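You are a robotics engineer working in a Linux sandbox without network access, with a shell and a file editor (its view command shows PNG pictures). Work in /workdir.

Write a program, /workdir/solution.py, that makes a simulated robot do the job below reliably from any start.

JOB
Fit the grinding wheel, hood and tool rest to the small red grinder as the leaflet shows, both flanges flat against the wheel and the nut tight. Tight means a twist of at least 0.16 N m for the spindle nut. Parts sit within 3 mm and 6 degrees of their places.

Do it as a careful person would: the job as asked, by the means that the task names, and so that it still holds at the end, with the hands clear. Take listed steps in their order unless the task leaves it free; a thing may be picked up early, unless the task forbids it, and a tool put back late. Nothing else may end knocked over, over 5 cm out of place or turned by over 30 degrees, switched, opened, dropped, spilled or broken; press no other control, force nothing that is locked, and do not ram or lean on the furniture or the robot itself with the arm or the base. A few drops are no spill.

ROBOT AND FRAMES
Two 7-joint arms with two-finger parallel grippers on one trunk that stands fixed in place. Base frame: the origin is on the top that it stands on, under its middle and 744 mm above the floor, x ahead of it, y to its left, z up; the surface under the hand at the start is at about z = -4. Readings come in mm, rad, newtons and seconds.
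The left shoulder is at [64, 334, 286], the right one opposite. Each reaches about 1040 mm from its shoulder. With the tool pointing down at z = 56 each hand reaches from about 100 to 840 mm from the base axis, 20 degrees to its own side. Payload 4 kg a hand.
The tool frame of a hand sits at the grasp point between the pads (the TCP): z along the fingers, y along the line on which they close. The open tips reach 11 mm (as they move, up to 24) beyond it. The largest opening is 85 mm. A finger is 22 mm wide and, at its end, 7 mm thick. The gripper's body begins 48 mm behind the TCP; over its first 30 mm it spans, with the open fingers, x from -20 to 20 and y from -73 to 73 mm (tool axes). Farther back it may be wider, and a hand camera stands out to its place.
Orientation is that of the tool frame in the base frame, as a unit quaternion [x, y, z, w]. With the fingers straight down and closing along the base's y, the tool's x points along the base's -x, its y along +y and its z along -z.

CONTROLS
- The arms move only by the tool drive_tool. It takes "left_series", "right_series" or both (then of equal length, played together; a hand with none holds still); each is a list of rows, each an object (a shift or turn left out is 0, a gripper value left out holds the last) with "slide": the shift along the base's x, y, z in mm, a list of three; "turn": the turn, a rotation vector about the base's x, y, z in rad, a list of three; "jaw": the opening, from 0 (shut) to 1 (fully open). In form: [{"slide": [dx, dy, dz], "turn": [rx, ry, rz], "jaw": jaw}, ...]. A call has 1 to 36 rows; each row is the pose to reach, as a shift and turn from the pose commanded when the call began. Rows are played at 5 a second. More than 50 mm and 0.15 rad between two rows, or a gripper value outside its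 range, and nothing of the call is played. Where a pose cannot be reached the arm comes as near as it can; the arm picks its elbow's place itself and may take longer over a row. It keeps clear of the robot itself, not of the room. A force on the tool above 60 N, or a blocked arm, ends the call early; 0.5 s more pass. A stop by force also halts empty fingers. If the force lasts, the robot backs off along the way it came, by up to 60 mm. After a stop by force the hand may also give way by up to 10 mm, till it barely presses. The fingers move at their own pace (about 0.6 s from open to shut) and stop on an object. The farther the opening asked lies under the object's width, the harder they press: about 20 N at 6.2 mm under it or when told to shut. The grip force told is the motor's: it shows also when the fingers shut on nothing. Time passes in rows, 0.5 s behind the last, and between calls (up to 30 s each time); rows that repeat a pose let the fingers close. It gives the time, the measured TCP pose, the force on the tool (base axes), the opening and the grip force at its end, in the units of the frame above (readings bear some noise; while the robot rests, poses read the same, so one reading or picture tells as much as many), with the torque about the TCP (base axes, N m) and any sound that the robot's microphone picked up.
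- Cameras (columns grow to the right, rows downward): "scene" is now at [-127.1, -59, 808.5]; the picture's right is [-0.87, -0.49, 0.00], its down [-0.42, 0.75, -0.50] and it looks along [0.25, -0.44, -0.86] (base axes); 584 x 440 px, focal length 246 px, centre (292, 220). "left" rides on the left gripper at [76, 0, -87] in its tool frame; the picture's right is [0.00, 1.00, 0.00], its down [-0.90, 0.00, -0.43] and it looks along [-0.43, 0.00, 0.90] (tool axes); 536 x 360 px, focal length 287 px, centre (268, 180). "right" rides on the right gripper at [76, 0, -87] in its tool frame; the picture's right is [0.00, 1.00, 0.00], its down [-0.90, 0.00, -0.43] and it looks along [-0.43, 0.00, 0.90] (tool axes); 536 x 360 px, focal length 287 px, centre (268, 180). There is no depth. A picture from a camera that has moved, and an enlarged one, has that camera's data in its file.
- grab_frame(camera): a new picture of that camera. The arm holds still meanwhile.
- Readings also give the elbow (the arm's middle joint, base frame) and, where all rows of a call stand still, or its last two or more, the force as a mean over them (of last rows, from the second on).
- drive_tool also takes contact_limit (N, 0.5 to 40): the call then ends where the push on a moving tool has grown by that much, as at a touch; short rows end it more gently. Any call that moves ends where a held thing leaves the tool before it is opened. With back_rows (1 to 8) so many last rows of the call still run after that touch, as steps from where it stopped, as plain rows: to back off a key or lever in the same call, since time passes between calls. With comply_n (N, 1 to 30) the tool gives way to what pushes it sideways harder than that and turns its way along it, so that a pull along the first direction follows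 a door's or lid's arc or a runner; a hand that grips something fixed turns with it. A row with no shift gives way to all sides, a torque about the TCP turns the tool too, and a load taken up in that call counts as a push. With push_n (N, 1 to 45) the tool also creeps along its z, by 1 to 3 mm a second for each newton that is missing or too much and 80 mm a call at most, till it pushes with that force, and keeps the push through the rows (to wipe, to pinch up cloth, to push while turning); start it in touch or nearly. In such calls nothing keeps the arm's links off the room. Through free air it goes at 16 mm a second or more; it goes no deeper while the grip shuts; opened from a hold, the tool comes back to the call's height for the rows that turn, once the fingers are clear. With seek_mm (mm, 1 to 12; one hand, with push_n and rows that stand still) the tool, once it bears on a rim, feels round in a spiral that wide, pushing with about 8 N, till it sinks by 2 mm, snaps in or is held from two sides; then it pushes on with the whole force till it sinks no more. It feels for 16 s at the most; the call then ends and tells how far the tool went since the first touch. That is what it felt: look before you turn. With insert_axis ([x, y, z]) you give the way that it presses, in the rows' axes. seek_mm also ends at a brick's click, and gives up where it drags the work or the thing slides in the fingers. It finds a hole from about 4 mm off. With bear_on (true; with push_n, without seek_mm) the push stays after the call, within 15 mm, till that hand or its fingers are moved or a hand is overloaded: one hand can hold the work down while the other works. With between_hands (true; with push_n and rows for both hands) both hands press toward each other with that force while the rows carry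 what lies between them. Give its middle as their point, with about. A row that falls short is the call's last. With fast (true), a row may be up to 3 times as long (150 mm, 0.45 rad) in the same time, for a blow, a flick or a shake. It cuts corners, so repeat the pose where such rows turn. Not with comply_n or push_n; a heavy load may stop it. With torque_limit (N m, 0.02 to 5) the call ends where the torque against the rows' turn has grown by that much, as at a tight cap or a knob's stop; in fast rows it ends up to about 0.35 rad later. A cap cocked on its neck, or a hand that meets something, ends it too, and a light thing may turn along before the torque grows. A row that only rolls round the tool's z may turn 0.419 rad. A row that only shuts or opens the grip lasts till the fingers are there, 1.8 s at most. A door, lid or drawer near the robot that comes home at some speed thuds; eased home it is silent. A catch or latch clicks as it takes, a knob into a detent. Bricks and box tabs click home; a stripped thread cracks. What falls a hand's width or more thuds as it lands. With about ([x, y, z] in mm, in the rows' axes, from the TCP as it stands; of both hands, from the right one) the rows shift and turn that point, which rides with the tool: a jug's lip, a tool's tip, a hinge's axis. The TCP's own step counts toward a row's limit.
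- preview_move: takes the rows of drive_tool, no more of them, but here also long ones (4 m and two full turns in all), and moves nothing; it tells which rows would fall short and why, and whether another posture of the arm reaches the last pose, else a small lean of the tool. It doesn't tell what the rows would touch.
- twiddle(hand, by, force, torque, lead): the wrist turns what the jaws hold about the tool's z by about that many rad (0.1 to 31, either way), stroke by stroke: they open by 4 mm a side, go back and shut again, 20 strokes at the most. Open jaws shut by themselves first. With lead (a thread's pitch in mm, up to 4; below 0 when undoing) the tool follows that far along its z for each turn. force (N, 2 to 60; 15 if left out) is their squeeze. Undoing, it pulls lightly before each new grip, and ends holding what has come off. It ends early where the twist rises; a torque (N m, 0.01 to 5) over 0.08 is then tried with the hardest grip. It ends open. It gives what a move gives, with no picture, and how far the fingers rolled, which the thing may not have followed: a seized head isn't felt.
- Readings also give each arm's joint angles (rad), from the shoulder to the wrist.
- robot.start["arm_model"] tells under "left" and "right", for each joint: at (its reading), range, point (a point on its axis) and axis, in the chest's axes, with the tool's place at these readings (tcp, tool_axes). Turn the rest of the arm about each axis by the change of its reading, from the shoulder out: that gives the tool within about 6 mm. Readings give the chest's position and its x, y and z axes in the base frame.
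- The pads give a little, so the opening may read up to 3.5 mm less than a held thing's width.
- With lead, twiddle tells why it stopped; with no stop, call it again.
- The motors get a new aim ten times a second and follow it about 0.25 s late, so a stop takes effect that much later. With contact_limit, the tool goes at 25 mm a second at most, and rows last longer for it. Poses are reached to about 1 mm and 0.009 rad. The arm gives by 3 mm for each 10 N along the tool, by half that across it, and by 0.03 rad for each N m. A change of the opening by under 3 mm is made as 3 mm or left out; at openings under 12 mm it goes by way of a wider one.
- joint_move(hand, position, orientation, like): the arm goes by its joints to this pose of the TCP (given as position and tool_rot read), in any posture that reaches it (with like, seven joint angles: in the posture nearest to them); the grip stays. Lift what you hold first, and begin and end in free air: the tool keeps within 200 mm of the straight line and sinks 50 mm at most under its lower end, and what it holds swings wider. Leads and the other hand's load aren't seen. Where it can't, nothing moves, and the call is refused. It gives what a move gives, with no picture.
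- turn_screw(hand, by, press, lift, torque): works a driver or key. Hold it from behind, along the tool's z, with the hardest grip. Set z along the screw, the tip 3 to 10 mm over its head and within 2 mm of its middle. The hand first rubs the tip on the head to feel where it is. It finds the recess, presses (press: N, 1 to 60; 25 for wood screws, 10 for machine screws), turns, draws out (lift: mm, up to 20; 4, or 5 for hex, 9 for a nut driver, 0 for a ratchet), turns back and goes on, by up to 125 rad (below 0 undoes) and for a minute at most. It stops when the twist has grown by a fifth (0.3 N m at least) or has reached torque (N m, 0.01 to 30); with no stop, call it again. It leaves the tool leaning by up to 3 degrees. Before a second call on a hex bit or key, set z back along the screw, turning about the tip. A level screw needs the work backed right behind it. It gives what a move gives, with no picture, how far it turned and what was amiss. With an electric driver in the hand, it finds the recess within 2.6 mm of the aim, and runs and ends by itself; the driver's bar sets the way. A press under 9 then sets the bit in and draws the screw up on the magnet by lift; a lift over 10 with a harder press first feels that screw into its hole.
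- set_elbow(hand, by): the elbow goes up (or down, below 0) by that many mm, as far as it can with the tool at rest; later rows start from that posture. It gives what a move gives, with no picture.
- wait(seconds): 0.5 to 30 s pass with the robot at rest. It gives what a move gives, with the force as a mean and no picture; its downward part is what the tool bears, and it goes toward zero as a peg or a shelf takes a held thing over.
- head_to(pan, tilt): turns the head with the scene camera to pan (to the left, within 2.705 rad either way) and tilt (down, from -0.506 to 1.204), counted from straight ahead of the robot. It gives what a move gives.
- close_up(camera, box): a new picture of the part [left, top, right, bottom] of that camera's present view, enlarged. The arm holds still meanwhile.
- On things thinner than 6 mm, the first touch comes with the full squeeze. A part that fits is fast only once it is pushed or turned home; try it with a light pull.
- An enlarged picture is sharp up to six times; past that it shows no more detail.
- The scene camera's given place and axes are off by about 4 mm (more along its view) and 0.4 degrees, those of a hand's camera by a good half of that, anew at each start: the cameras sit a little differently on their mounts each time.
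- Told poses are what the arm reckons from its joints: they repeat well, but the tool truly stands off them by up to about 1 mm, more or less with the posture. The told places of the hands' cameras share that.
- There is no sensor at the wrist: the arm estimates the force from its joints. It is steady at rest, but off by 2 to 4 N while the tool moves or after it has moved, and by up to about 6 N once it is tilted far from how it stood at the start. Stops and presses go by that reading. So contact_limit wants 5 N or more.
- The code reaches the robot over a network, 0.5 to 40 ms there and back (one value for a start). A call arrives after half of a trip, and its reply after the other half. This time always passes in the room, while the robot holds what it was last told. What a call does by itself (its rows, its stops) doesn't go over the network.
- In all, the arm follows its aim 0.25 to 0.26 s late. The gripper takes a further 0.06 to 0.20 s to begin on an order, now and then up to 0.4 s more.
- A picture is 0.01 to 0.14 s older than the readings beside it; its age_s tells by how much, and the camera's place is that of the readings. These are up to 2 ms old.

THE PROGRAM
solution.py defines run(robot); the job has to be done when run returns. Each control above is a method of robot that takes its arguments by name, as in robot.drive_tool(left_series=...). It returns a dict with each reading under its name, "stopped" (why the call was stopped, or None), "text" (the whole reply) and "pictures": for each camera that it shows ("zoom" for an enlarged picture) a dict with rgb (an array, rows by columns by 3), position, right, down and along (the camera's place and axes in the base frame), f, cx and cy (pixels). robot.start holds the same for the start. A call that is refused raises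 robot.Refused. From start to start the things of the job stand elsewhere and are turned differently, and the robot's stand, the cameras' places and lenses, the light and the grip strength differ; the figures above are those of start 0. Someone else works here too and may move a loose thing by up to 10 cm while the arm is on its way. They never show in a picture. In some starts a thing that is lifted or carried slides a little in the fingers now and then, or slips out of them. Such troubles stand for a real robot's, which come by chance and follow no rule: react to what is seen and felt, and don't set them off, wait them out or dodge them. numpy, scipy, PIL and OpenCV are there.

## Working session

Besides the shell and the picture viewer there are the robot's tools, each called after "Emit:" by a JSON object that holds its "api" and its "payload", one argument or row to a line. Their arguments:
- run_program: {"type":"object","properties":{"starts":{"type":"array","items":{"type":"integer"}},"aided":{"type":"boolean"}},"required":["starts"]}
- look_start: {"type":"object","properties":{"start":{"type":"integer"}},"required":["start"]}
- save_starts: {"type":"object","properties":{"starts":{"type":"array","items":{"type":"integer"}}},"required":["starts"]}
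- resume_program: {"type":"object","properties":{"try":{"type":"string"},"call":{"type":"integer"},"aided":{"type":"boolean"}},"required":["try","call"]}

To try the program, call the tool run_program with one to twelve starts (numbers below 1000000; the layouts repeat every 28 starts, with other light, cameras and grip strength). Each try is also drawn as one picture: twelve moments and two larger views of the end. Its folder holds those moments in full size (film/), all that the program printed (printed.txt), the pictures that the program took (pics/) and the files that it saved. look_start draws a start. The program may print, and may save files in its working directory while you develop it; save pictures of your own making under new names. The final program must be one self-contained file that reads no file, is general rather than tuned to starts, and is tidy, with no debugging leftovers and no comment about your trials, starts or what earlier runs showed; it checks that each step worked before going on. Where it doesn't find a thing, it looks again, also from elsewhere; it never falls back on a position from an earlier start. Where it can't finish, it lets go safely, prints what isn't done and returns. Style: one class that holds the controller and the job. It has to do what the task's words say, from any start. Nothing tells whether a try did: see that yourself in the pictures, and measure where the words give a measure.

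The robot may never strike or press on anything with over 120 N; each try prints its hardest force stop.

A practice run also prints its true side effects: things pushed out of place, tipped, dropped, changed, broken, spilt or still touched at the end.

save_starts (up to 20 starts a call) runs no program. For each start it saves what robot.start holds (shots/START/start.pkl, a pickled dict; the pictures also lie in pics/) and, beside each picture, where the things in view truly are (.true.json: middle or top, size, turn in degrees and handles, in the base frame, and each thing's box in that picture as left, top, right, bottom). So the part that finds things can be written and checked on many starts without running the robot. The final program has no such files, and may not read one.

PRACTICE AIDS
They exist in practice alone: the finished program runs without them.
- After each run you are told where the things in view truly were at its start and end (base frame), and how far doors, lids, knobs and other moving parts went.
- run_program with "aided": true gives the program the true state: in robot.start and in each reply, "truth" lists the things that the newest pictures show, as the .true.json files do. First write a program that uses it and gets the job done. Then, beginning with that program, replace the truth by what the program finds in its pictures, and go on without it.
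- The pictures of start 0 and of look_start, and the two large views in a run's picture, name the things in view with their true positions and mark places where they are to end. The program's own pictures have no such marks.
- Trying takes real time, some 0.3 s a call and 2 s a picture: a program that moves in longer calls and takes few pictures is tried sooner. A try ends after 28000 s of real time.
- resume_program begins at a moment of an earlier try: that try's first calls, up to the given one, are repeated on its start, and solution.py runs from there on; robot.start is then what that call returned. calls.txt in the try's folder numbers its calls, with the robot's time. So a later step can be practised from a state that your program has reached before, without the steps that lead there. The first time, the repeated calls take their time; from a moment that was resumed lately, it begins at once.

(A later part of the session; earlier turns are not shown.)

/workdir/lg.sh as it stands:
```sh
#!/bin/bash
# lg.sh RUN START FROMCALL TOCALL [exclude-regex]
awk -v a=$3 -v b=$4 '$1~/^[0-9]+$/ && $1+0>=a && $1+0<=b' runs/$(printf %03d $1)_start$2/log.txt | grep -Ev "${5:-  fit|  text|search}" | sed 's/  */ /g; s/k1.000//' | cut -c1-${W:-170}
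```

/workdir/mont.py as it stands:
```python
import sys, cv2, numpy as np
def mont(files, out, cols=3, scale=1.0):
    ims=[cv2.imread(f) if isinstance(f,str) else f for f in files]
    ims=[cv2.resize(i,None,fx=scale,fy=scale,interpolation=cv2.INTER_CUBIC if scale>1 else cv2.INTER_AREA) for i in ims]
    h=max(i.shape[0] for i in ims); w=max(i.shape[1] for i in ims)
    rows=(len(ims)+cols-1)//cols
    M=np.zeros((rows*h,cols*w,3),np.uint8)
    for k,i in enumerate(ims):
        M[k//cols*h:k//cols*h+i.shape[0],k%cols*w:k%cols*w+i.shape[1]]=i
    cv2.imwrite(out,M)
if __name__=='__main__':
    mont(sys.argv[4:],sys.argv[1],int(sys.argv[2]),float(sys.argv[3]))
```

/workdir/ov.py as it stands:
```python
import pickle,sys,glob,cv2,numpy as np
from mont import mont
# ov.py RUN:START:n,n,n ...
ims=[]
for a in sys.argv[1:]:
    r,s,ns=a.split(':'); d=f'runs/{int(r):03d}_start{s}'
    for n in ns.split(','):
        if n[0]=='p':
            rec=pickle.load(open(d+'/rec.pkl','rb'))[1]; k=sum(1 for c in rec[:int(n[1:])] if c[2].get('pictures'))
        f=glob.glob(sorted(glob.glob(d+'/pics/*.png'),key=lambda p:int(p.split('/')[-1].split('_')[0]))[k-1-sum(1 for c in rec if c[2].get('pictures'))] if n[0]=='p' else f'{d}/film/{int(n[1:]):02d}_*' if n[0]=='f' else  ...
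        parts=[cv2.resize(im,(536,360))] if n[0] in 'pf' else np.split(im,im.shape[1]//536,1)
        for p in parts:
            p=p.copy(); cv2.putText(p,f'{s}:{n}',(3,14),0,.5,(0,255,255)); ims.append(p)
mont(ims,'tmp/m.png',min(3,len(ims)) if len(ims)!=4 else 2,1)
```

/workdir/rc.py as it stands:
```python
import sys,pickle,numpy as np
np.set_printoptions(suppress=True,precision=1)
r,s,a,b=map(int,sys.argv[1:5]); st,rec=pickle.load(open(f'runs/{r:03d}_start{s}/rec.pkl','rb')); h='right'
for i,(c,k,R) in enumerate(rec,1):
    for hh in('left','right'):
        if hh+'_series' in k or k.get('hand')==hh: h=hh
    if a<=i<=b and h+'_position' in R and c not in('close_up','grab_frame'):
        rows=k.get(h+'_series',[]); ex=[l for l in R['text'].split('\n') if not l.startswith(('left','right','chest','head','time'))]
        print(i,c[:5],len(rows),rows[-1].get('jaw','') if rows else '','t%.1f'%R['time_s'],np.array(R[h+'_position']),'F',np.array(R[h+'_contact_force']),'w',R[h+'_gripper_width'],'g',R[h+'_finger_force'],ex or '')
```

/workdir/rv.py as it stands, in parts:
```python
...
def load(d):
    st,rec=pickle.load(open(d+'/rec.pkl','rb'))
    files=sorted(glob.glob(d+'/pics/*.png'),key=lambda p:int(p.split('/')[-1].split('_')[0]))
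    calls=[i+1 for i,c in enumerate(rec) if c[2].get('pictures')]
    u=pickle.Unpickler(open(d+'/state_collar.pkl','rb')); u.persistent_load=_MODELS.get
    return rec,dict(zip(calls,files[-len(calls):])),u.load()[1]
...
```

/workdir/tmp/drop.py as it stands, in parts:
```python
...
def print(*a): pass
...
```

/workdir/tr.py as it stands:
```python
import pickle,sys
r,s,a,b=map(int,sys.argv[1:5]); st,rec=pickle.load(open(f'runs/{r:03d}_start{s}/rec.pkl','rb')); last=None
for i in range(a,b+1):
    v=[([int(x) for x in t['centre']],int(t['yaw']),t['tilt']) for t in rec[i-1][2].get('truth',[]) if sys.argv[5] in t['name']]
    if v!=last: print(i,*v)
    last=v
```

View /workdir/tmp/m.png

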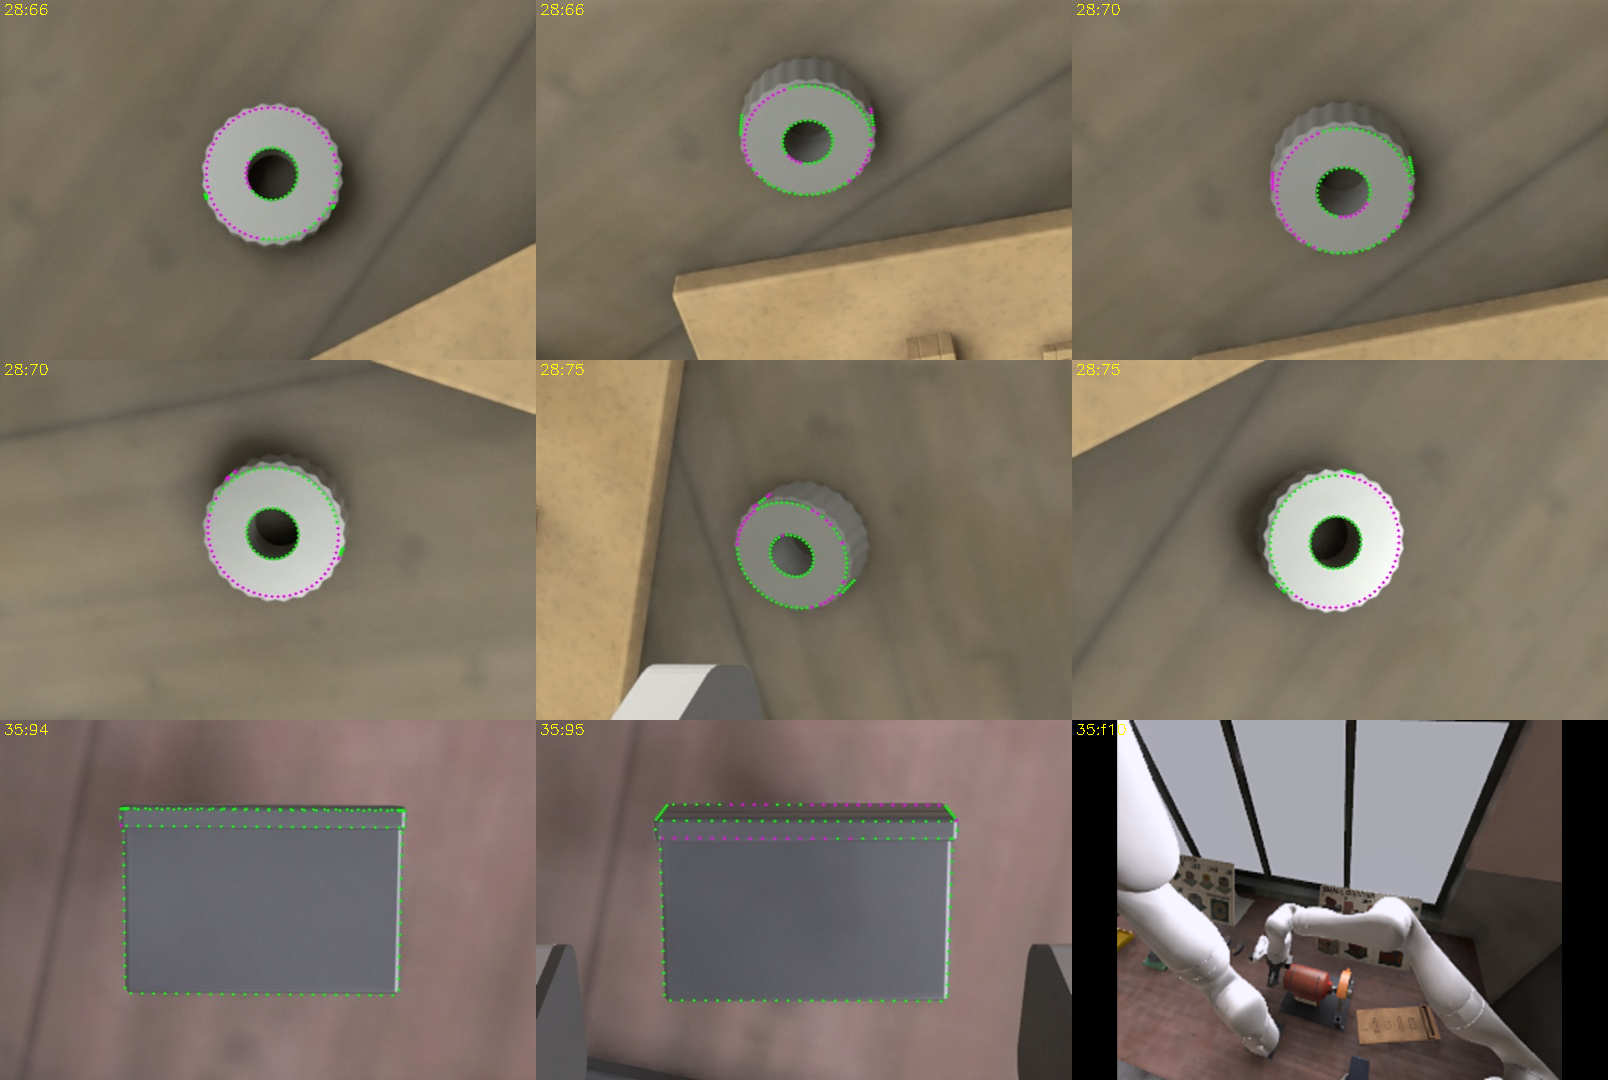

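```bash
cd /workdir && for c in 529 555 582 608 634 660 686 712; do python rc.py 31 35 $c $((c+2)) | cut -c1-100; done; python tr.py 31 35 495 535 'tool rest' | head; python - <<'E'
import pickle,numpy as np
s,rec=pickle.load(open('runs/031_start35/rec.pkl','rb'))
for i in (502,503):
    print(rec[i][1]); print(rec[i][2]['text'])
E
```

```text
529 drive 1 0.6551442088049564 t805.2 [242.3 369.9 102.6] F [-0.7 -1.  -1.6] w 56.0 g 0.1 
530 drive 2  t807.3 [240.8 378.8  75.6] F [-0.8 -0.5 -0.8] w 56.0 g 0.1 ["stopped in row 2 (right ha
531 drive 1  t808.0 [241.2 377.6  75.5] F [-0.1 -0.4 -0.6] w 56.0 g 0.0 
555 drive 1 0.6551442088049564 t837.7 [242.1 370.7 102.6] F [-0.4 -0.9 -0.8] w 56.0 g 0.1 
556 drive 2  t840.0 [241.3 378.9  75.3] F [-0.4  1.3  0.3] w 56.0 g 0.0 ["stopped in row 2 (right ha
557 drive 1  t840.7 [240.9 378.5  75.7] F [0.8 0.6 0.7] w 56.0 g 0.0 
582 drive 1 0.6551442088049564 t874.1 [242.2 372.  101.8] F [ 0.4 -0.7 -1.1] w 56.0 g 0.1 
583 drive 2  t876.3 [240.1 380.7  74.5] F [-0.3 -0.5  0.7] w 56.0 g 0.1 ["stopped in row 2 (right ha
584 drive 1  t877.0 [240.2 380.5  74.6] F [-0.3 -0.8  0.5] w 56.0 g 0.1 
608 drive 1 0.6551442088049564 t906.3 [242.9 370.4 101.2] F [-0.1 -0.6 -1.4] w 56.0 g 0.1 
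609 drive 2  t908.5 [240.6 379.3  75.2] F [-0.7 -0.8 -0.5] w 56.0 g 0.0 ["stopped in row 2 (right ha
610 drive 1  t909.3 [241.1 379.1  75.3] F [-0.3 -0.9 -0.5] w 56.0 g 0.1 
634 drive 1 0.6551442088049564 t941.8 [243.3 369.7 101.7] F [-0.7 -0.1 -1. ] w 56.0 g 0.1 
635 drive 2  t943.8 [241.3 377.7  76.3] F [ 0.2 -0.3  1. ] w 56.0 g 0.1 ["stopped in row 2 (right ha
636 drive 1  t944.5 [241.3 377.8  76.4] F [0.1 0.  0.7] w 56.0 g 0.0 
660 drive 1 0.6551442088049564 t977.8 [242.2 371.7 101.9] F [ 0.5  0.  -1. ] w 56.0 g 0.1 
661 drive 2  t980.1 [240.6 380.   74. ] F [-0.3 -0.6  1.6] w 56.0 g 0.0 ["stopped in row 2 (right ha
662 drive 1  t980.8 [240.8 380.   74.1] F [-0.2 -0.5  1.1] w 56.0 g 0.2 
686 drive 1 0.6551442088049564 t1010.1 [242.3 370.8 102.1] F [ 0.2 -0.6 -0.8] w 56.0 g 0.0 
687 drive 2  t1012.2 [240.7 379.2  75.6] F [ 0.  -0.5  0.4] w 56.0 g 0.0 ["stopped in row 2 (right h
688 drive 1  t1012.9 [240.8 378.1  75.8] F [ 0.6 -0.2  1. ] w 56.0 g 0.0 
712 drive 1 0.6551442088049564 t1044.2 [242.3 371.1 102.2] F [-0.4 -1.  -0.2] w 56.0 g 0.1 
713 drive 2  t1046.4 [240.8 379.6  74.8] F [0.  0.2 0.5] w 56.0 g 0.1 ["stopped in row 2 (right hand
714 drive 1  t1047.1 [240.9 378.8  75. ] F [-0.3 -0.1  0.9] w 56.0 g 0.1 
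495 ([242, 381, 28], -167, 0)
{'right_series': [{'slide': [0.5407706257873883, -1.522503945712117, -0.020066025269329657], 'turn': [0.026435940534694533, 0.006259284582547864, -0.004202926442379651], 'jaw': 0.6551442088049564}]}
time_s: 771.9
left_position: [418.4, 294.6, 850.6]
left_tool_rot: [0.867, -0.042, 0.496, 0.024]
left_contact_force: [2.4, -0.5, -0.4]
left_torque: [-0.19, 0.42, -0.16]
left_gripper_width: 85.1
left_finger_force: 0.1
left_joint angles: [0.328, -0.003, 0.241, 0.302, -0.009, 1.803, 0.003]
left_elbow: [62.1, 334.8, 706.9]
right_position: [242.1, 371.4, 102.5]
right_tool_rot: [0.615, 0.775, 0.09, -0.111]
right_contact_force: [0.4, -0.5, -0.7]
right_torque: [0.05, 0.1, -0.09]
right_gripper_width: 56.0
right_finger_force: 0.1
right_joint angles: [1.15, 1.023, -0.271, 0.929, 0.108, 0.958, 0.483]
right_elbow: [211.1, -4.9, 507.0]
right joints allow a turn about the tool's z of: [4.014, -2.967]
chest position: [-0.0, -0.1, 285.9]
chest axes: [[1.0, 0.0, 0.0], [0.0, 1.0, 0.0], [0.0, 0.0, 1.0]]
head pan, tilt: [0.264, 0.75]
{'right_series': [{'slide': [-1.4503651964443236, 6.180531806129011, -21.585816347554953], 'turn': [0.0, 0.0, 0.0]}, {'slide': [-2.900730392888647, 12.361063612258079, -43.1716326951099], 'turn': [0.0, 0.0, 0.0]}], 'contact_limit': 8}
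time_s: 774.1
left_position: [418.4, 294.5, 850.6]
left_tool_rot: [0.867, -0.042, 0.496, 0.024]
left_contact_force: [2.4, -0.4, -0.3]
left_torque: [-0.2, 0.43, -0.17]
left_gripper_width: 85.1
left_finger_force: 0.1
left_joint angles: [0.328, -0.003, 0.241, 0.302, -0.009, 1.803, 0.003]
left_elbow: [62.1, 334.8, 706.9]
right_position: [240.6, 380.7, 74.8]
right_tool_rot: [0.615, 0.776, 0.089, -0.109]
right_contact_force: [0.1, 0.6, 0.1]
right_torque: [-0.08, -0.09, 0.01]
right_gripper_width: 56.0
right_finger_force: 0.2
right_joint angles: [1.162, 1.077, -0.265, 0.897, 0.113, 0.935, 0.482]
right_elbow: [211.9, 7.1, 487.0]
right joints allow a turn about the tool's z of: [4.014, -2.967]
chest position: [-0.0, -0.1, 285.9]
chest axes: [[1.0, 0.0, 0.0], [0.0, 1.0, 0.0], [0.0, 0.0, 1.0]]
head pan, tilt: [0.264, 0.75]
stopped in row 2 (right hand): the force on the tool changed by as much as was asked; the commanded pose now lies on the row's line, as far along as the tool got
```

```bash
cd /workdir && W=200 ./lg.sh 31 28 306 318 'search|fit'; python rc.py 31 28 311 316 | cut -c1-130; python ov.py 31:28:p310,p318,f9,f10;  python tr.py 31 32 0 460 leaflet | head -20
```

```text
 312 467 jm right arrive [ 690. -466.2 343.9] [ 0.1 0.9 0. 0.6 -0.7 1.7 1.6] [ 0.1 0.8 -0. 0.7 -0.7 1.7 1.6]
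 313 469 text drive_tool ['stops so far: 1, the hardest at 60 N', 'stopped in row 5 (right hand): the force on the tool passed its limit at 60 N (the readings are from after the stop); the commanded p
 313 469 !! travel stopped in row 5 (right hand): the force on the tool passed its limit at 60 N (the readings are from after the stop); the commanded pose is now the measured one
 314 470 text drive_tool ['stops so far: 1, the hardest at 60 N']
 315 475 text drive_tool ['stops so far: 1, the hardest at 60 N']
 316 476 text joint_move ['stops so far: 1, the hardest at 60 N']
 316 476 jm right arrive [ 395.2 -663.1 343.9] [-0.7 0.3 0. 1.4 -0.2 1.4 2. ] [-0.7 0.3 -0. 1.4 -0.1 1.4 2. ]
 317 478 text drive_tool ['stops so far: 1, the hardest at 60 N']
 317 478 travel right [ 395.2 -663.1 126.9] tilt 0.18 [-0.6 0.5 -0.1 1.8 -0.2 0.7 2.1] plan [-0.7 0.5 0. 1.8 -0.2 0.7 2.1]
311 drive 18 1.0 t464.2 [ 660.4 -475.2  344. ] F [-32.1  -9.1   1.3] w 79.2 g 0.1 
312 joint 0  t467.0 [ 660.  -476.1  345. ] F [-33.9  -5.8  -0.8] w 79.2 g 0.3 
313 drive 5  t468.6 [ 663.8 -464.9  195.6] F [-4.3  0.6  2.4] w 84.7 g 0.0 ['stops so far: 1, the hardest at 60 N', 'stopped in ro
314 drive 4  t470.1 [ 663.1 -467.7  342.5] F [ 1.2 -0.5 -0.3] w 82.1 g 0.0 ['stops so far: 1, the hardest at 60 N']
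315 drive 20 1.0 t474.6 [ 394.6 -666.   341.7] F [-0.9 -0.3  0.7] w 85.1 g 0.1 ['stops so far: 1, the hardest at 60 N']
316 joint 0  t475.8 [ 394.8 -663.6  343.7] F [-2.5  0.6 -1. ] w 85.1 g 0.0 ['stops so far: 1, the hardest at 60 N']
0 ([555, 85, 142], -87, 0)
1 ([527, 67, 142], -81, 0)
10
25 ([527, 67, 142], -81, 0)
51
57 ([527, 67, 142], -81, 0)
62
77 ([527, 67, 142], -81, 0)
232 ([528, 67, 142], -81, 0)
250 ([529, 67, 142], -81, 0)
337 ([530, 67, 142], -81, 0)
403 ([555, 85, 142], -87, 0)
426
436 ([555, 85, 142], -87, 0)Traceback (most recent call last):
  File "/workdir/tr.py", line 4, in <module>
    v=[([int(x) for x in t['centre']],int(t['yaw']),t['tilt']) for t in rec[i-1][2].get('truth',[]) if sys.argv[5] in t['name']]
                                                                        ~~~^^^^^
IndexError: list index out of range
```

```bash
cd /workdir && grep -E 'measure_grinder|feel' runs/031_start35/log.txt | cut -c1-150; python ov.py 31:35:p511,p521,p537,p546,f11,p37; python rc.py 31 32 385 404 | cut -c1-120; W=200 ./lg.sh 31 32 380 430 'search|fit'
```

```text
  33    42   fit 19 measure_grinder_ share 0.60 895 [240.5 126.2  96. ] y-89.4 t0.0 k0.950 f794 
  38    47   fit 20 measure_grinder_ share 0.60 1649 [240.6 126.1  96. ] y-89.4 t0.0 k0.949 f721 
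  43    53   fit 21 measure_grinder_ share 0.60 2847 [240.4 126.1  95.9] y-89.4 t0.0 k0.950 f657 
  49    60 feel -0.9 [-0.6 -1.3  0.3] [0.1 0.5 0.4]
  49    60   fit 22 measure_grinder_ share 0.53 2844 [240.3 126.2  94.9] y-89.3 t0.0 k0.952 f657 
385 drive 4  t570.5 [284.1  84.4 116.3] F [ 0.9 -1.1  1.6] w 45.0 g 0.1 
386 drive 1 0.0 t571.6 [284.3  84.3 116. ] F [ 1.7 -1.4  2. ] w 34.4 g 33.5 
387 drive 5  t573.1 [294.2  85.8 116.5] F [ 3.8 -1.3  1.1] w 34.1 g 32.9 
388 drive 1 0.5291766795476637 t574.0 [294.   85.8 116.4] F [ 2.3 -0.9  0.9] w 45.3 g 0.0 
389 drive 5  t575.6 [283.5  84.9 116.1] F [-0.3 -0.9  0.8] w 45.3 g 0.1 
390 drive 1 0.0 t577.0 [284.4  84.6 116.2] F [-0.3 -1.   0.4] w 34.4 g 32.2 
391 drive 6  t578.8 [295.2  85.8 114.6] F [ 1.2 -2.2  1.7] w 34.1 g 31.1 
392 drive 1 0.5291766795476637 t579.7 [295.2  85.4 115.5] F [ 2.1 -1.9  1.6] w 45.3 g 0.0 
393 drive 6  t581.4 [284.2  84.4 116.7] F [ 0.4 -0.5  0.9] w 45.3 g 0.1 
394 drive 1 0.0 t582.4 [284.4  84.2 116.6] F [ 2.2 -0.4  1.6] w 34.7 g 32.5 
395 drive 7  t584.3 [297.3  85.7 114.4] F [ 3.8 -1.2  2.7] w 34.7 g 32.5 
396 drive 1 0.5291766795476637 t585.2 [297.3  85.8 114.4] F [ 2.2 -0.9  1.2] w 45.0 g 0.1 
397 drive 7  t587.2 [284.   84.1 116.5] F [ 0.1 -2.   0.8] w 45.0 g 0.0 
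399 drive 5  t588.8 [271.2  75.5 158.3] F [ 0.1 -2.2  0.7] w 45.0 g 0.1 
400 drive 1 1.0 t590.0 [271.3  75.5 158.3] F [ 0.2 -2.1  0.7] w 84.9 g 0.0 
402 drive 1  t591.5 [271.3  75.5 158.3] F [ 0.2 -2.2  0.7] w 84.9 g 0.1 
403 drive 16 1.0 t595.3 [419.7 451.4 216.8] F [-0.3 -1.6  0.2] w 84.9 g 0.1 
404 drive 1  t596.0 [420.4 450.9 216.6] F [-0.2 -1.9  0.2] w 84.9 g 0.1 
 398 587 sight nut [288.5 91.3 102.3] y-89.3 t0.7 k1.029 ERR [-0.5 1.3 -0.7] true [289.0, 90.0, 103.0] yaw -179.0 tilt 90
 398 587 OFF nut 0.6 0.013 [ 0. -0.6 0.1]
 399 589 TWISTS 9:-5 9:-3 9:-4 9:5 9:3 9:-2 9:-1 9:-3 9:-1 9:3 9:2 9:1 9:3 9:-2 9:0 9:-5 9:1 9:0 9:-3 9:0 9:2 9:-12 9:5 9:2 9:-3 9:-11 9:-3 9:-7 9:10 9:34 9:27 4:17 5:8 6:33 3:17 4:20 5:-3 6:51 7:6
 401 590 sight nut [288.7 90.9 102.3] y-89.2 t0.1 k1.029 ERR [-0.3 0.9 -0.7] true [289.0, 90.0, 103.0] yaw -179.0 tilt 90
 401 590 OFF nut 0.6 0.003 [ 0.4 -0.4 0.2]
 401 590 note nut [289.1 91.4 102.2] y-89.1 t0.0 k1.029 ERR [ 0.1 1.4 -0.8] true [289.0, 90.0, 103.0] yaw -179.0 tilt 90
 401 590 PLAN hood left final w12 c0.4 tips [ 0. 90.9 -2.8] z [ 0. -0. -1.] x [0. 1. 0.] tilts 2 0
 404 596 travel left [421. 451. 216.5] tilt 0.03 [ 1. 0.4 -0.9 1.9 0.3 1. -0. ] plan [ 0.3 0.3 -0. 1.9 -0. 1. 0.3]
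 405 596 sight hood [335.2 450. 62.1] y-89.5 t2.3 k1.029 ERR [-0.2 0.2 -0.9] true [359.0, 450.0, 74.0] yaw -89.0 tilt 3
 407 598 sight hood [335.1 449.9 62.4] y-89.5 t2.7 k1.029 ERR [-0.4 0.1 -0.5] true [359.0, 450.0, 74.0] yaw -89.0 tilt 3
 414 611 travel left [378.5 118.5 171.8] tilt 0.00 [-0. 0.5 -0.8 1.9 0.4 0.9 -1. ] plan [-0.6 0.3 0. 1.9 -0. 0.9 -0.6]
 416 611 held hood [-89.9 -0.6 18.3] ERR [-0.2 0.9 1.8] true [312.0, 118.0, 161.0] yaw -89.0 tilt 0 G [286.1 149.2 102.2] y-89.2 t0.0 k1.029
 419 618 push True [-0.1 -0.4 0.4] F [-0.2 -0.7 13.6] ERR [-0.9 1. 1.8] true [311.0, 116.0, 111.0] yaw -89.0 tilt 1
 424 622 sight hood [285.6 116.3 100.6] y-89.2 t1.4 k1.029 ERR [0.4 0.6 1.1] true [309.0, 116.0, 110.0] yaw -89.0 tilt 2
 424 622 OFF hood 1.6 0.025 [-0. -0.9 -1.6]
 424 622 note hood [286.6 116.3 102.2] y-89.2 t0.0 k1.029 ERR [1.5 0.6 2.1] true [309.0, 116.0, 110.0] yaw -89.0 tilt 2
 424 622 PLAN tool rest left final w49 c0.0 tips [ 0. 0. -21.1] z [-0. 0. -1.] x [-0. -1. 0.] tilts 0 0
 427 629 travel left [309.9 496.8 185. ] tilt 0.00 [ 1.6 0.9 -1.8 2.1 0.9 1.4 1.9] plan [ 1.6 0.3 -1.2 2.1 0.4 0.9 2.6]
 428 629 sight tool rest [310.5 496.9 54.2] y-50.9 t1.4 k1.029 ERR [ 0.1 -0.4 -0.6] true [310.0, 497.0, 30.0] yaw -51.0 tilt 0
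 430 630 sight tool rest [311.1 497.5 53.8] y-50.9 t1.5 k1.029 ERR [ 0.6 0.1 -1. ] true [310.0, 497.0, 30.0] yaw -51.0 tilt 0
```

View /workdir/tmp/m.png

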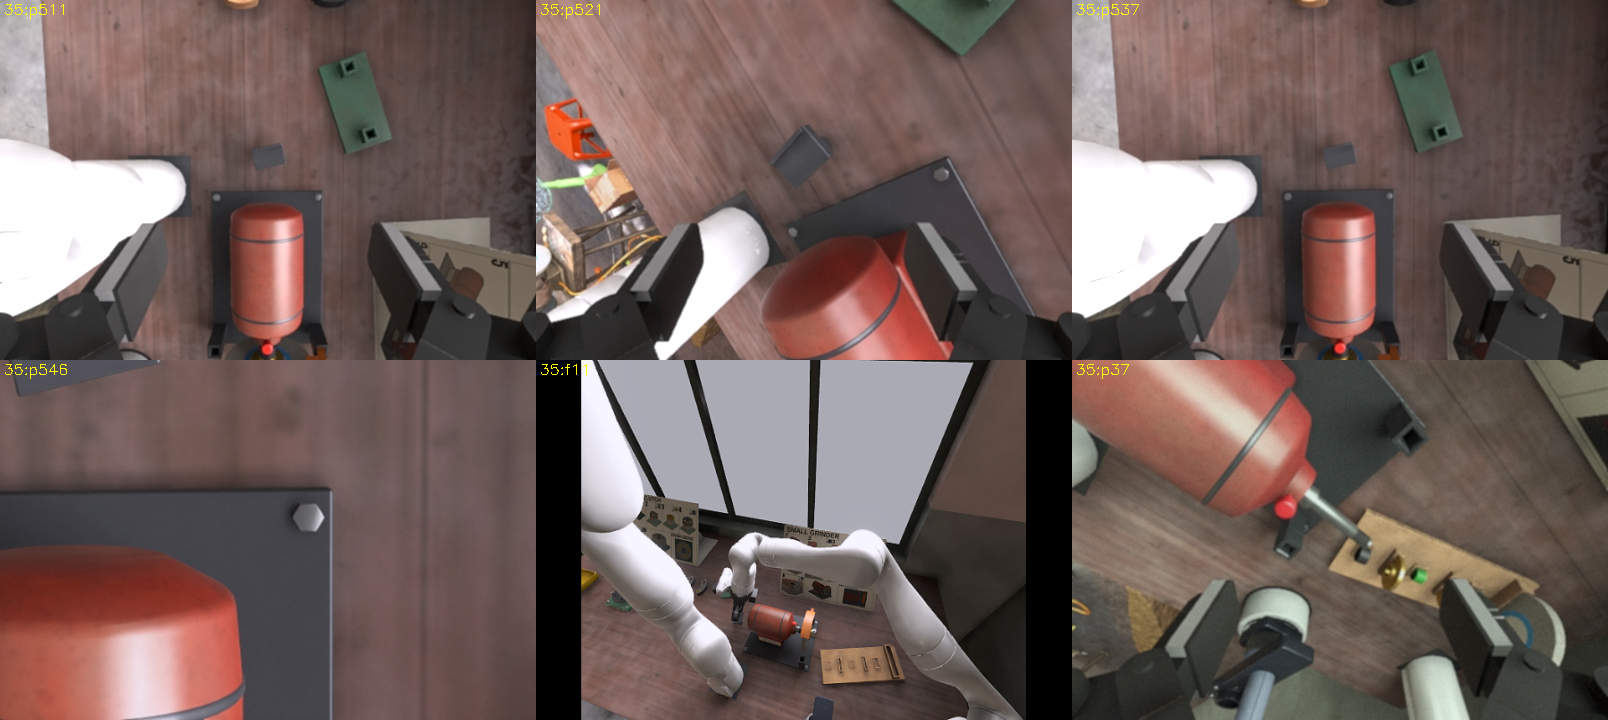

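```bash
cd /workdir && grep -E 'note leaflet' runs/031_start*/log.txt | cut -c6-170; grep -E 'spot_leaflet|search' runs/031_start32/log.txt | head -14 | cut -c1-150; awk '/PLAN tool rest/{p=1} p' runs/031_start33/log.txt | grep -E 'PLAN|!!|note|held|text|push|sight ' | cut -c1-210
```

```text
031_start28/log.txt:  19    25 note leaflet 4 [588.4 298.8  -3.2] y-94.8 t0.0 k0.987 ERR [ 84.4 795.8   1.6] true [504.0, -497.0, 126.0] yaw -100.0 tilt 0
031_start28/log.txt:  19    25 note leaflet 5 [ 501.9 -495.    -3.5] y-99.5 t0.0 k0.988 ERR [-2.1  2.   1.5] true [504.0, -497.0, 126.0] yaw -100.0 tilt 0
031_start29/log.txt:  19    27 note leaflet 4 [528.3 411.9  -3.1] y-83.1 t0.0 k1.064 ERR [-74.7 802.9  -0.1] true [603.0, -391.0, 138.0] yaw -92.0 tilt 0
031_start29/log.txt:  19    27 note leaflet 5 [ 615.3 -398.    -4.9] y-92.1 t0.0 k1.069 ERR [12.3 -7.  -1.2] true [603.0, -391.0, 138.0] yaw -92.0 tilt 0
031_start30/log.txt:  21    26 note leaflet 4 [ 519.6 -134.1   -3.4] y-54.9 t0.0 k0.975 ERR [ 7.6 -2.1 -0.3] true [512.0, -132.0, 126.0] yaw -55.0 tilt 0
031_start31/log.txt:  20    25 note leaflet 4 [555.8 204.6  -4.5] y-91.2 t0.0 k1.052 ERR [-11.2  -2.4  -0.1] true [567.0, 207.0, 135.0] yaw -91.0 tilt 0
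031_start31/log.txt:  20    25 note leaflet 5 [ 487.1 -704.2   -1.4] y-75.8 t0.0 k1.042 ERR [-3.9  7.8  1.6] true [491.0, -712.0, 135.0] yaw -76.0 tilt 0
031_start32/log.txt:  22    26 note leaflet 4 [591.3 129.2   0.3] y-80.9 t0.0 k0.875 ERR [ 64.3  62.2 -25.8] true [527.0, 67.0, 142.0] yaw -81.0 tilt 0
031_start33/log.txt:  20    26 note leaflet 4 [559.7 255.2  -4. ] y-86.6 t0.0 k0.957 ERR [ 61.7 912.2   0.8] true [498.0, -657.0, 122.0] yaw -108.0 tilt 0
031_start33/log.txt:  20    26 note leaflet 5 [ 504.5 -659.4   -4.7] y-107.1 t0.0 k0.964 ERR [ 6.5 -2.4  1. ] true [498.0, -657.0, 122.0] yaw -108.0 tilt 0
031_start34/log.txt:  20    27 note leaflet 4 [537.  241.3  -4.2] y-87.1 t0.0 k0.976 ERR [-14.   -0.7   3.2] true [551.0, 242.0, 122.0] yaw -88.0 tilt 0
031_start34/log.txt:  20    27 note leaflet 5 [ 502.7 -676.7   -2.5] y-84.2 t0.0 k0.976 ERR [-7.3 13.3  4.8] true [510.0, -690.0, 122.0] yaw -85.0 tilt 0
031_start35/log.txt:  22    26 note leaflet 4 [532.6  67.3  -5.2] y-86.7 t0.0 k1.021 ERR [14.6  1.3 -3.9] true [518.0, 66.0, 134.0] yaw -87.0 tilt 0
  12    22   search 1.6s ['0.44', '0.40', '0.39', '0.39', '0.39']
  12    22   fit 1 spot_leaflet share 0.45 120 [515.3 183.3  -3.1] y-85.3 t0.0 k1.088 f250 
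  13    22   fit 2 spot_leaflet share 0.27 120 [517.3 180.1  -2.9] y-84.7 t0.0 k1.074 f647 
  13    22   fit 3 spot_leaflet share 0.65 120 [588.4 128.8  -0.5] y-80.2 t0.0 k0.879 f250 
  14    22   fit 4 spot_leaflet share 0.61 120 [591.3 129.2   0.3] y-80.9 t0.0 k0.875 f844 
  14    22   fit 5 spot_leaflet share 0.24 92 [676.7 833.7  -5. ] y-151.1 t0.0 k0.920 f250 
  15    22   fit 6 spot_leaflet share 0.12 89 [672.8 837.8  -4.9] y-152.2 t0.0 k0.924 f1250 
  15    22   fit 7 spot_leaflet share 0.42 120 [495.4 263.1  -2.5] y-83.7 t0.0 k0.970 f250 
  16    22   fit 8 spot_leaflet share 0.28 120 [497.2 261.3  -2.2] y-85.8 t0.0 k0.966 f772 
  16    22   fit 9 spot_leaflet share 0.28 120 [549.  114.9  -2.9] y-97.6 t0.0 k0.916 f250 
  17    22   fit 10 spot_leaflet share 0.20 120 [547.7 112.5  -3.3] y-98.4 t0.0 k0.919 f719 
  19    26   search 1.8s ['0.53', '0.39', '0.38', '0.36', '0.36']
  19    26   fit 11 spot_leaflet share 0.87 120 [520.1  70.9  -3.4] y-81.8 t0.0 k1.082 f250 
  20    26   fit 12 spot_leaflet share 0.67 120 [520.2  70.2  -3.4] y-81.4 t0.0 k1.082 f1014 
 449   679 PLAN tool rest right final w46 c0.2 tips [ -0.   -2.8 -14.5] z [-0.  -0.3 -1. ] x [-0.  -1.   0.3] tilts 15 15
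 453   687 sight tool rest [ 228.  -298.8   49. ] y-89.5 t1.5 k0.968 ERR [0.4 0.1 0.7] true [227.0, -299.0, 25.0] yaw -89.0 tilt 0
 455   688 !! sight the tool rest is not where it should be
 473   716 note tool rest [ 275.9 -329.    -1.1] y148.4 t168.2 k0.968 ERR [-0.3  0.8 -0.2] true [274.0, -334.0, 22.0] yaw -32.0 tilt 168
 473   716 PLAN tool rest right REGRASP [ 212.  -246.1   13.6] y0.0 t77.3 k1.000 w12 c1.9 tips [ -0.   -0.8 -31. ] z [ 0.  -0.9  0.5] x [-0.  -0.5 -0.9] tilts 48 43
 477   725 sight tool rest [ 276.1 -329.    -0.7] y148.0 t168.9 k0.968 ERR [-0.1  1.1  0.2] true [274.0, -334.0, 22.0] yaw -32.0 tilt 168
 479   727 sight tool rest [ 276.5 -329.    -0.8] y147.9 t169.4 k0.968 ERR [0.3 1.3 0.1] true [274.0, -334.0, 22.0] yaw -32.0 tilt 168
 486   748   text drive_tool ['stopped in row 32 (right hand): the held thing left the tool; the commanded pose is now the measured one']
 486   748 !! travel the tool rest has slipped
 504   772 note tool rest [ 257.  -260.7   14.9] y-168.6 t76.6 k0.968 ERR [0.6 0.5 1.5] true [252.0, -239.0, 8.0] yaw -168.0 tilt 75
 504   772 PLAN tool rest left REGRASP [ 258.1 -239.5   13.8] y-135.0 t77.3 k1.000 w46 c0.2 tips [ 0.  10.6 -6.7] z [ 0.   1.  -0.3] x [0.  0.3 1. ] tilts 2 2
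 513   797 sight tool rest [ 256.9 -260.6   14.7] y-168.2 t77.7 k0.968 ERR [0.3 0.7 1.8] true [252.0, -239.0, 8.0] yaw -168.0 tilt 75
 515   799 sight tool rest [ 256.6 -260.4   14.1] y-168.4 t77.8 k0.968 ERR [0.1 0.9 1.2] true [252.0, -239.0, 8.0] yaw -168.0 tilt 75
 526   816 PLAN tool rest right final w46 c0.2 tips [  0.    7.8 -11.6] z [-0.   0.7 -0.7] x [-0.  -0.7 -0.7] tilts 32 45
 535   835 sight tool rest [ 259.  -240.6   14.3] y-135.3 t76.9 k0.968 ERR [-0.   0.5  1. ] true [243.0, -225.0, 8.0] yaw -135.0 tilt 75
 537   836 sight tool rest [ 258.8 -240.5   14.3] y-135.3 t76.6 k0.968 ERR [-0.2  0.6  0.9] true [243.0, -225.0, 8.0] yaw -135.0 tilt 75
 542   845   text drive_tool ['heard: thud', 'stopped in row 12 (right hand): the held thing left the tool; the commanded pose is now the measured one']
 542   845 !! travel the tool rest has slipped
 543   846 !! travel the tool rest has slipped
 561   867 note tool rest [ 312.  -239.9   16. ] y93.2 t76.1 k0.968 ERR [ 0.4 -0.2  1.4] true [289.0, -241.0, 9.0] yaw 93.0 tilt 76
 561   867 PLAN tool rest right REGRASP [ 272.  -193.4   47.7] y45.0 t0.0 k1.000 w46 c0.2 tips [ -0.   -5.5 -13.4] z [ 0.  -0.5 -0.9] x [ 0.   0.9 -0.5] tilts 46 30
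 565   880 sight tool rest [ 312.3 -239.4   14.9] y93.2 t77.2 k0.968 ERR [0.5 0.4 0.7] true [289.0, -241.0, 9.0] yaw 93.0 tilt 76
 567   881 sight tool rest [ 312.2 -239.3   13.9] y93.3 t76.8 k0.968 ERR [ 0.5  0.4 -0.5] true [289.0, -241.0, 9.0] yaw 93.0 tilt 76
 576   903   text drive_tool ["stopped in row 16 (right hand): the force on the tool changed by as much as was asked; the commanded pose now lies on the row's line, as far along as the tool got"]
 579   906 PLAN tool rest right final w46 c0.0 tips [  0.    4.4 -20.3] z [-0.   0.3 -1. ] x [-0.  -1.  -0.3] tilts 15 15
 583   914 sight tool rest [ 271.5 -192.9   48.1] y45.0 t0.2 k0.968 ERR [-0.5  0.  -0.2] true [272.0, -193.0, 25.0] yaw 45.0 tilt 0
 585   915 sight tool rest [ 271.5 -192.8   47.9] y45.0 t1.7 k0.968 ERR [-0.1 -0.4 -0.4] true [272.0, -193.0, 25.0] yaw 45.0 tilt 0
 595   937   fit 120 measure_held_tool rest share 0.59 165 [ 219.8 -616.4  138.4] y-86.5 t0.5 k0.968 f491 score 1.54
 595   937 held tool rest [-0.6  0.1  0.7] ERR [ 0.8  0.4 -1. ] true [219.0, -617.0, 116.0] yaw -87.0 tilt 2 G [ 299.7 -581.    93.2] y-86.8 t0.0 k0.968
 598   944 push True [-0.5 -0.7  0.1] F [-1.7 -0.7 14.5] ERR [ 0.7  0.  -0.5] true [220.0, -616.0, 69.0] yaw -87.0 tilt 2
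 603   948 sight tool rest [ 221.8 -616.4   91.7] y-87.1 t0.0 k0.968 ERR [ 0.8 -0.4 -0.6] true [221.0, -616.0, 69.0] yaw -87.0 tilt 0
 603   948 note tool rest [ 221.2 -616.4   91.7] y-86.8 t0.0 k0.968 ERR [ 0.2 -0.4 -0.6] true [221.0, -616.0, 69.0] yaw -87.0 tilt 0
```

```bash
cd /workdir && python rc.py 31 33 450 458 | cut -c1-100; python tr.py 31 33 440 545 'tool rest'; W=160 ./lg.sh 31 33 453 456 search; python rc.py 31 33 481 487 | cut -c1-100; python rc.py 31 33 539 544 | cut -c1-100;  python ov.py 31:33:p453,p455,p479 31:32:4,12,1
```

```text
450 drive 1  t681.2 [ 385.4 -607.5  159.2] F [ 1.8  0.8 -1.3] w 85.2 g 0.1 
451 drive 24 1.0 t686.5 [ 263.7 -299.1  181. ] F [ 1.  -1.3  0. ] w 85.2 g 0.0 
452 drive 1  t687.3 [ 264.1 -299.4  181.1] F [ 1.2 -0.6  0. ] w 85.2 g 0.1 
454 drive 3 0.6641138903995083 t688.5 [ 242.9 -298.4   97.3] F [ 0.4 -1.3  1.1] w 56.4 g 0.1 
456 drive 1  t689.3 [ 242.7 -298.4   97.1] F [ 1.  -0.4  0.9] w 56.4 g 0.1 
457 drive 1 0.7811764705882354 t690.3 [ 242.6 -298.5   97. ] F [ 1.  -0.5  0.3] w 66.4 g 0.1 
458 drive 5  t691.8 [ 255.2 -298.3  140.1] F [ 2.4  0.  -2.1] w 66.4 g 0.0 
440 ([227, -299, 25], -89, 0)
454 ([271, -338, 25], -30, 155)
455 ([272, -336, 23], -29, 163)
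456 ([274, -334, 22], -32, 168)
483 ([273, -333, 54], -32, 168)
484 ([274, -333, 67], -32, 168)
485 ([247, -273, 70], 65, 113)
486 ([252, -239, 8], -168, 75)
519 ([253, -240, 41], -168, 75)
520 ([252, -239, 49], -168, 75)
521 ([243, -224, 50], -135, 75)
522 ([243, -224, 38], -135, 75)
523 ([243, -225, 8], -135, 75)
524 ([243, -225, 9], -135, 75)
525 ([243, -225, 8], -135, 75)
540 ([243, -225, 9], -135, 75)
541 ([243, -225, 40], -135, 75)
542 ([289, -241, 9], 93, 76)
 453 687 fit 84 sight_tool rest share 0.83 144 [ 228. -298.8 49. ] y-89.5 t1.5 k0.968 f1433 score 0.83
 453 687 sight tool rest [ 228. -298.8 49. ] y-89.5 t1.5 k0.968 ERR [0.4 0.1 0.7] true [227.0, -299.0, 25.0] yaw -89.0 tilt 0
 455 688 fit 85 sight_tool rest share 0.04 142 [ 221.1 -299.1 48.9] y-88.5 t1.6 k0.968 f966 score 0.04
 455 688 !! sight the tool rest is not where it should be
481 drive 2  t729.9 [ 283.1 -319.    44.8] F [ 2.2 -0.3 -0.4] w 21.6 g 0.1 
482 drive 1 0.0 t731.0 [ 283.  -319.    44.8] F [ 1.6 -0.1 -0.5] w 11.6 g 44.5 
483 drive 5  t732.5 [ 282.5 -318.5   76.9] F [ 2.8 -1.8 -2.2] w 11.6 g 44.9 
484 drive 1  t733.4 [ 282.6 -318.6   89.9] F [ 1.6 -0.8 -3.1] w 11.6 g 44.8 
485 drive 36  t741.1 [ 258.9 -255.8   89.7] F [ 2.2 -2.6 -2.3] w 11.6 g 44.8 
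486 drive 36  t747.8 [ 224.  -211.3   90.6] F [ 3.4 -1.1 -1. ] w 0.0 g 35.6 ['stopped in row 32 (rig
487 drive 1  t748.6 [ 224.1 -211.3   90.5] F [ 3.7 -1.2 -1.2] w 0.0 g 35.8 
539 drive 2  t839.0 [ 259.9 -241.5   22.1] F [2.  0.3 1.8] w 57.2 g 0.1 
540 drive 1 0.0 t840.6 [ 260.1 -241.7   22.3] F [0.7 0.4 1.3] w 46.4 g 44.8 
541 drive 5  t842.2 [ 260.5 -241.9   54.1] F [ 1.2  0.7 -2.6] w 46.4 g 44.5 
542 drive 14  t845.0 [ 259.9 -242.   208.6] F [ 0.8  0.3 -1.7] w 12.8 g 2.5 ['heard: thud', 'stopped
543 drive 1  t845.9 [ 260.  -242.   208.7] F [ 1.   0.  -1.3] w 0.0 g 36.2 
544 drive 1  t846.6 [ 260.  -242.   208.7] F [ 0.9  0.  -1.3] w 0.0 g 36.2 
```

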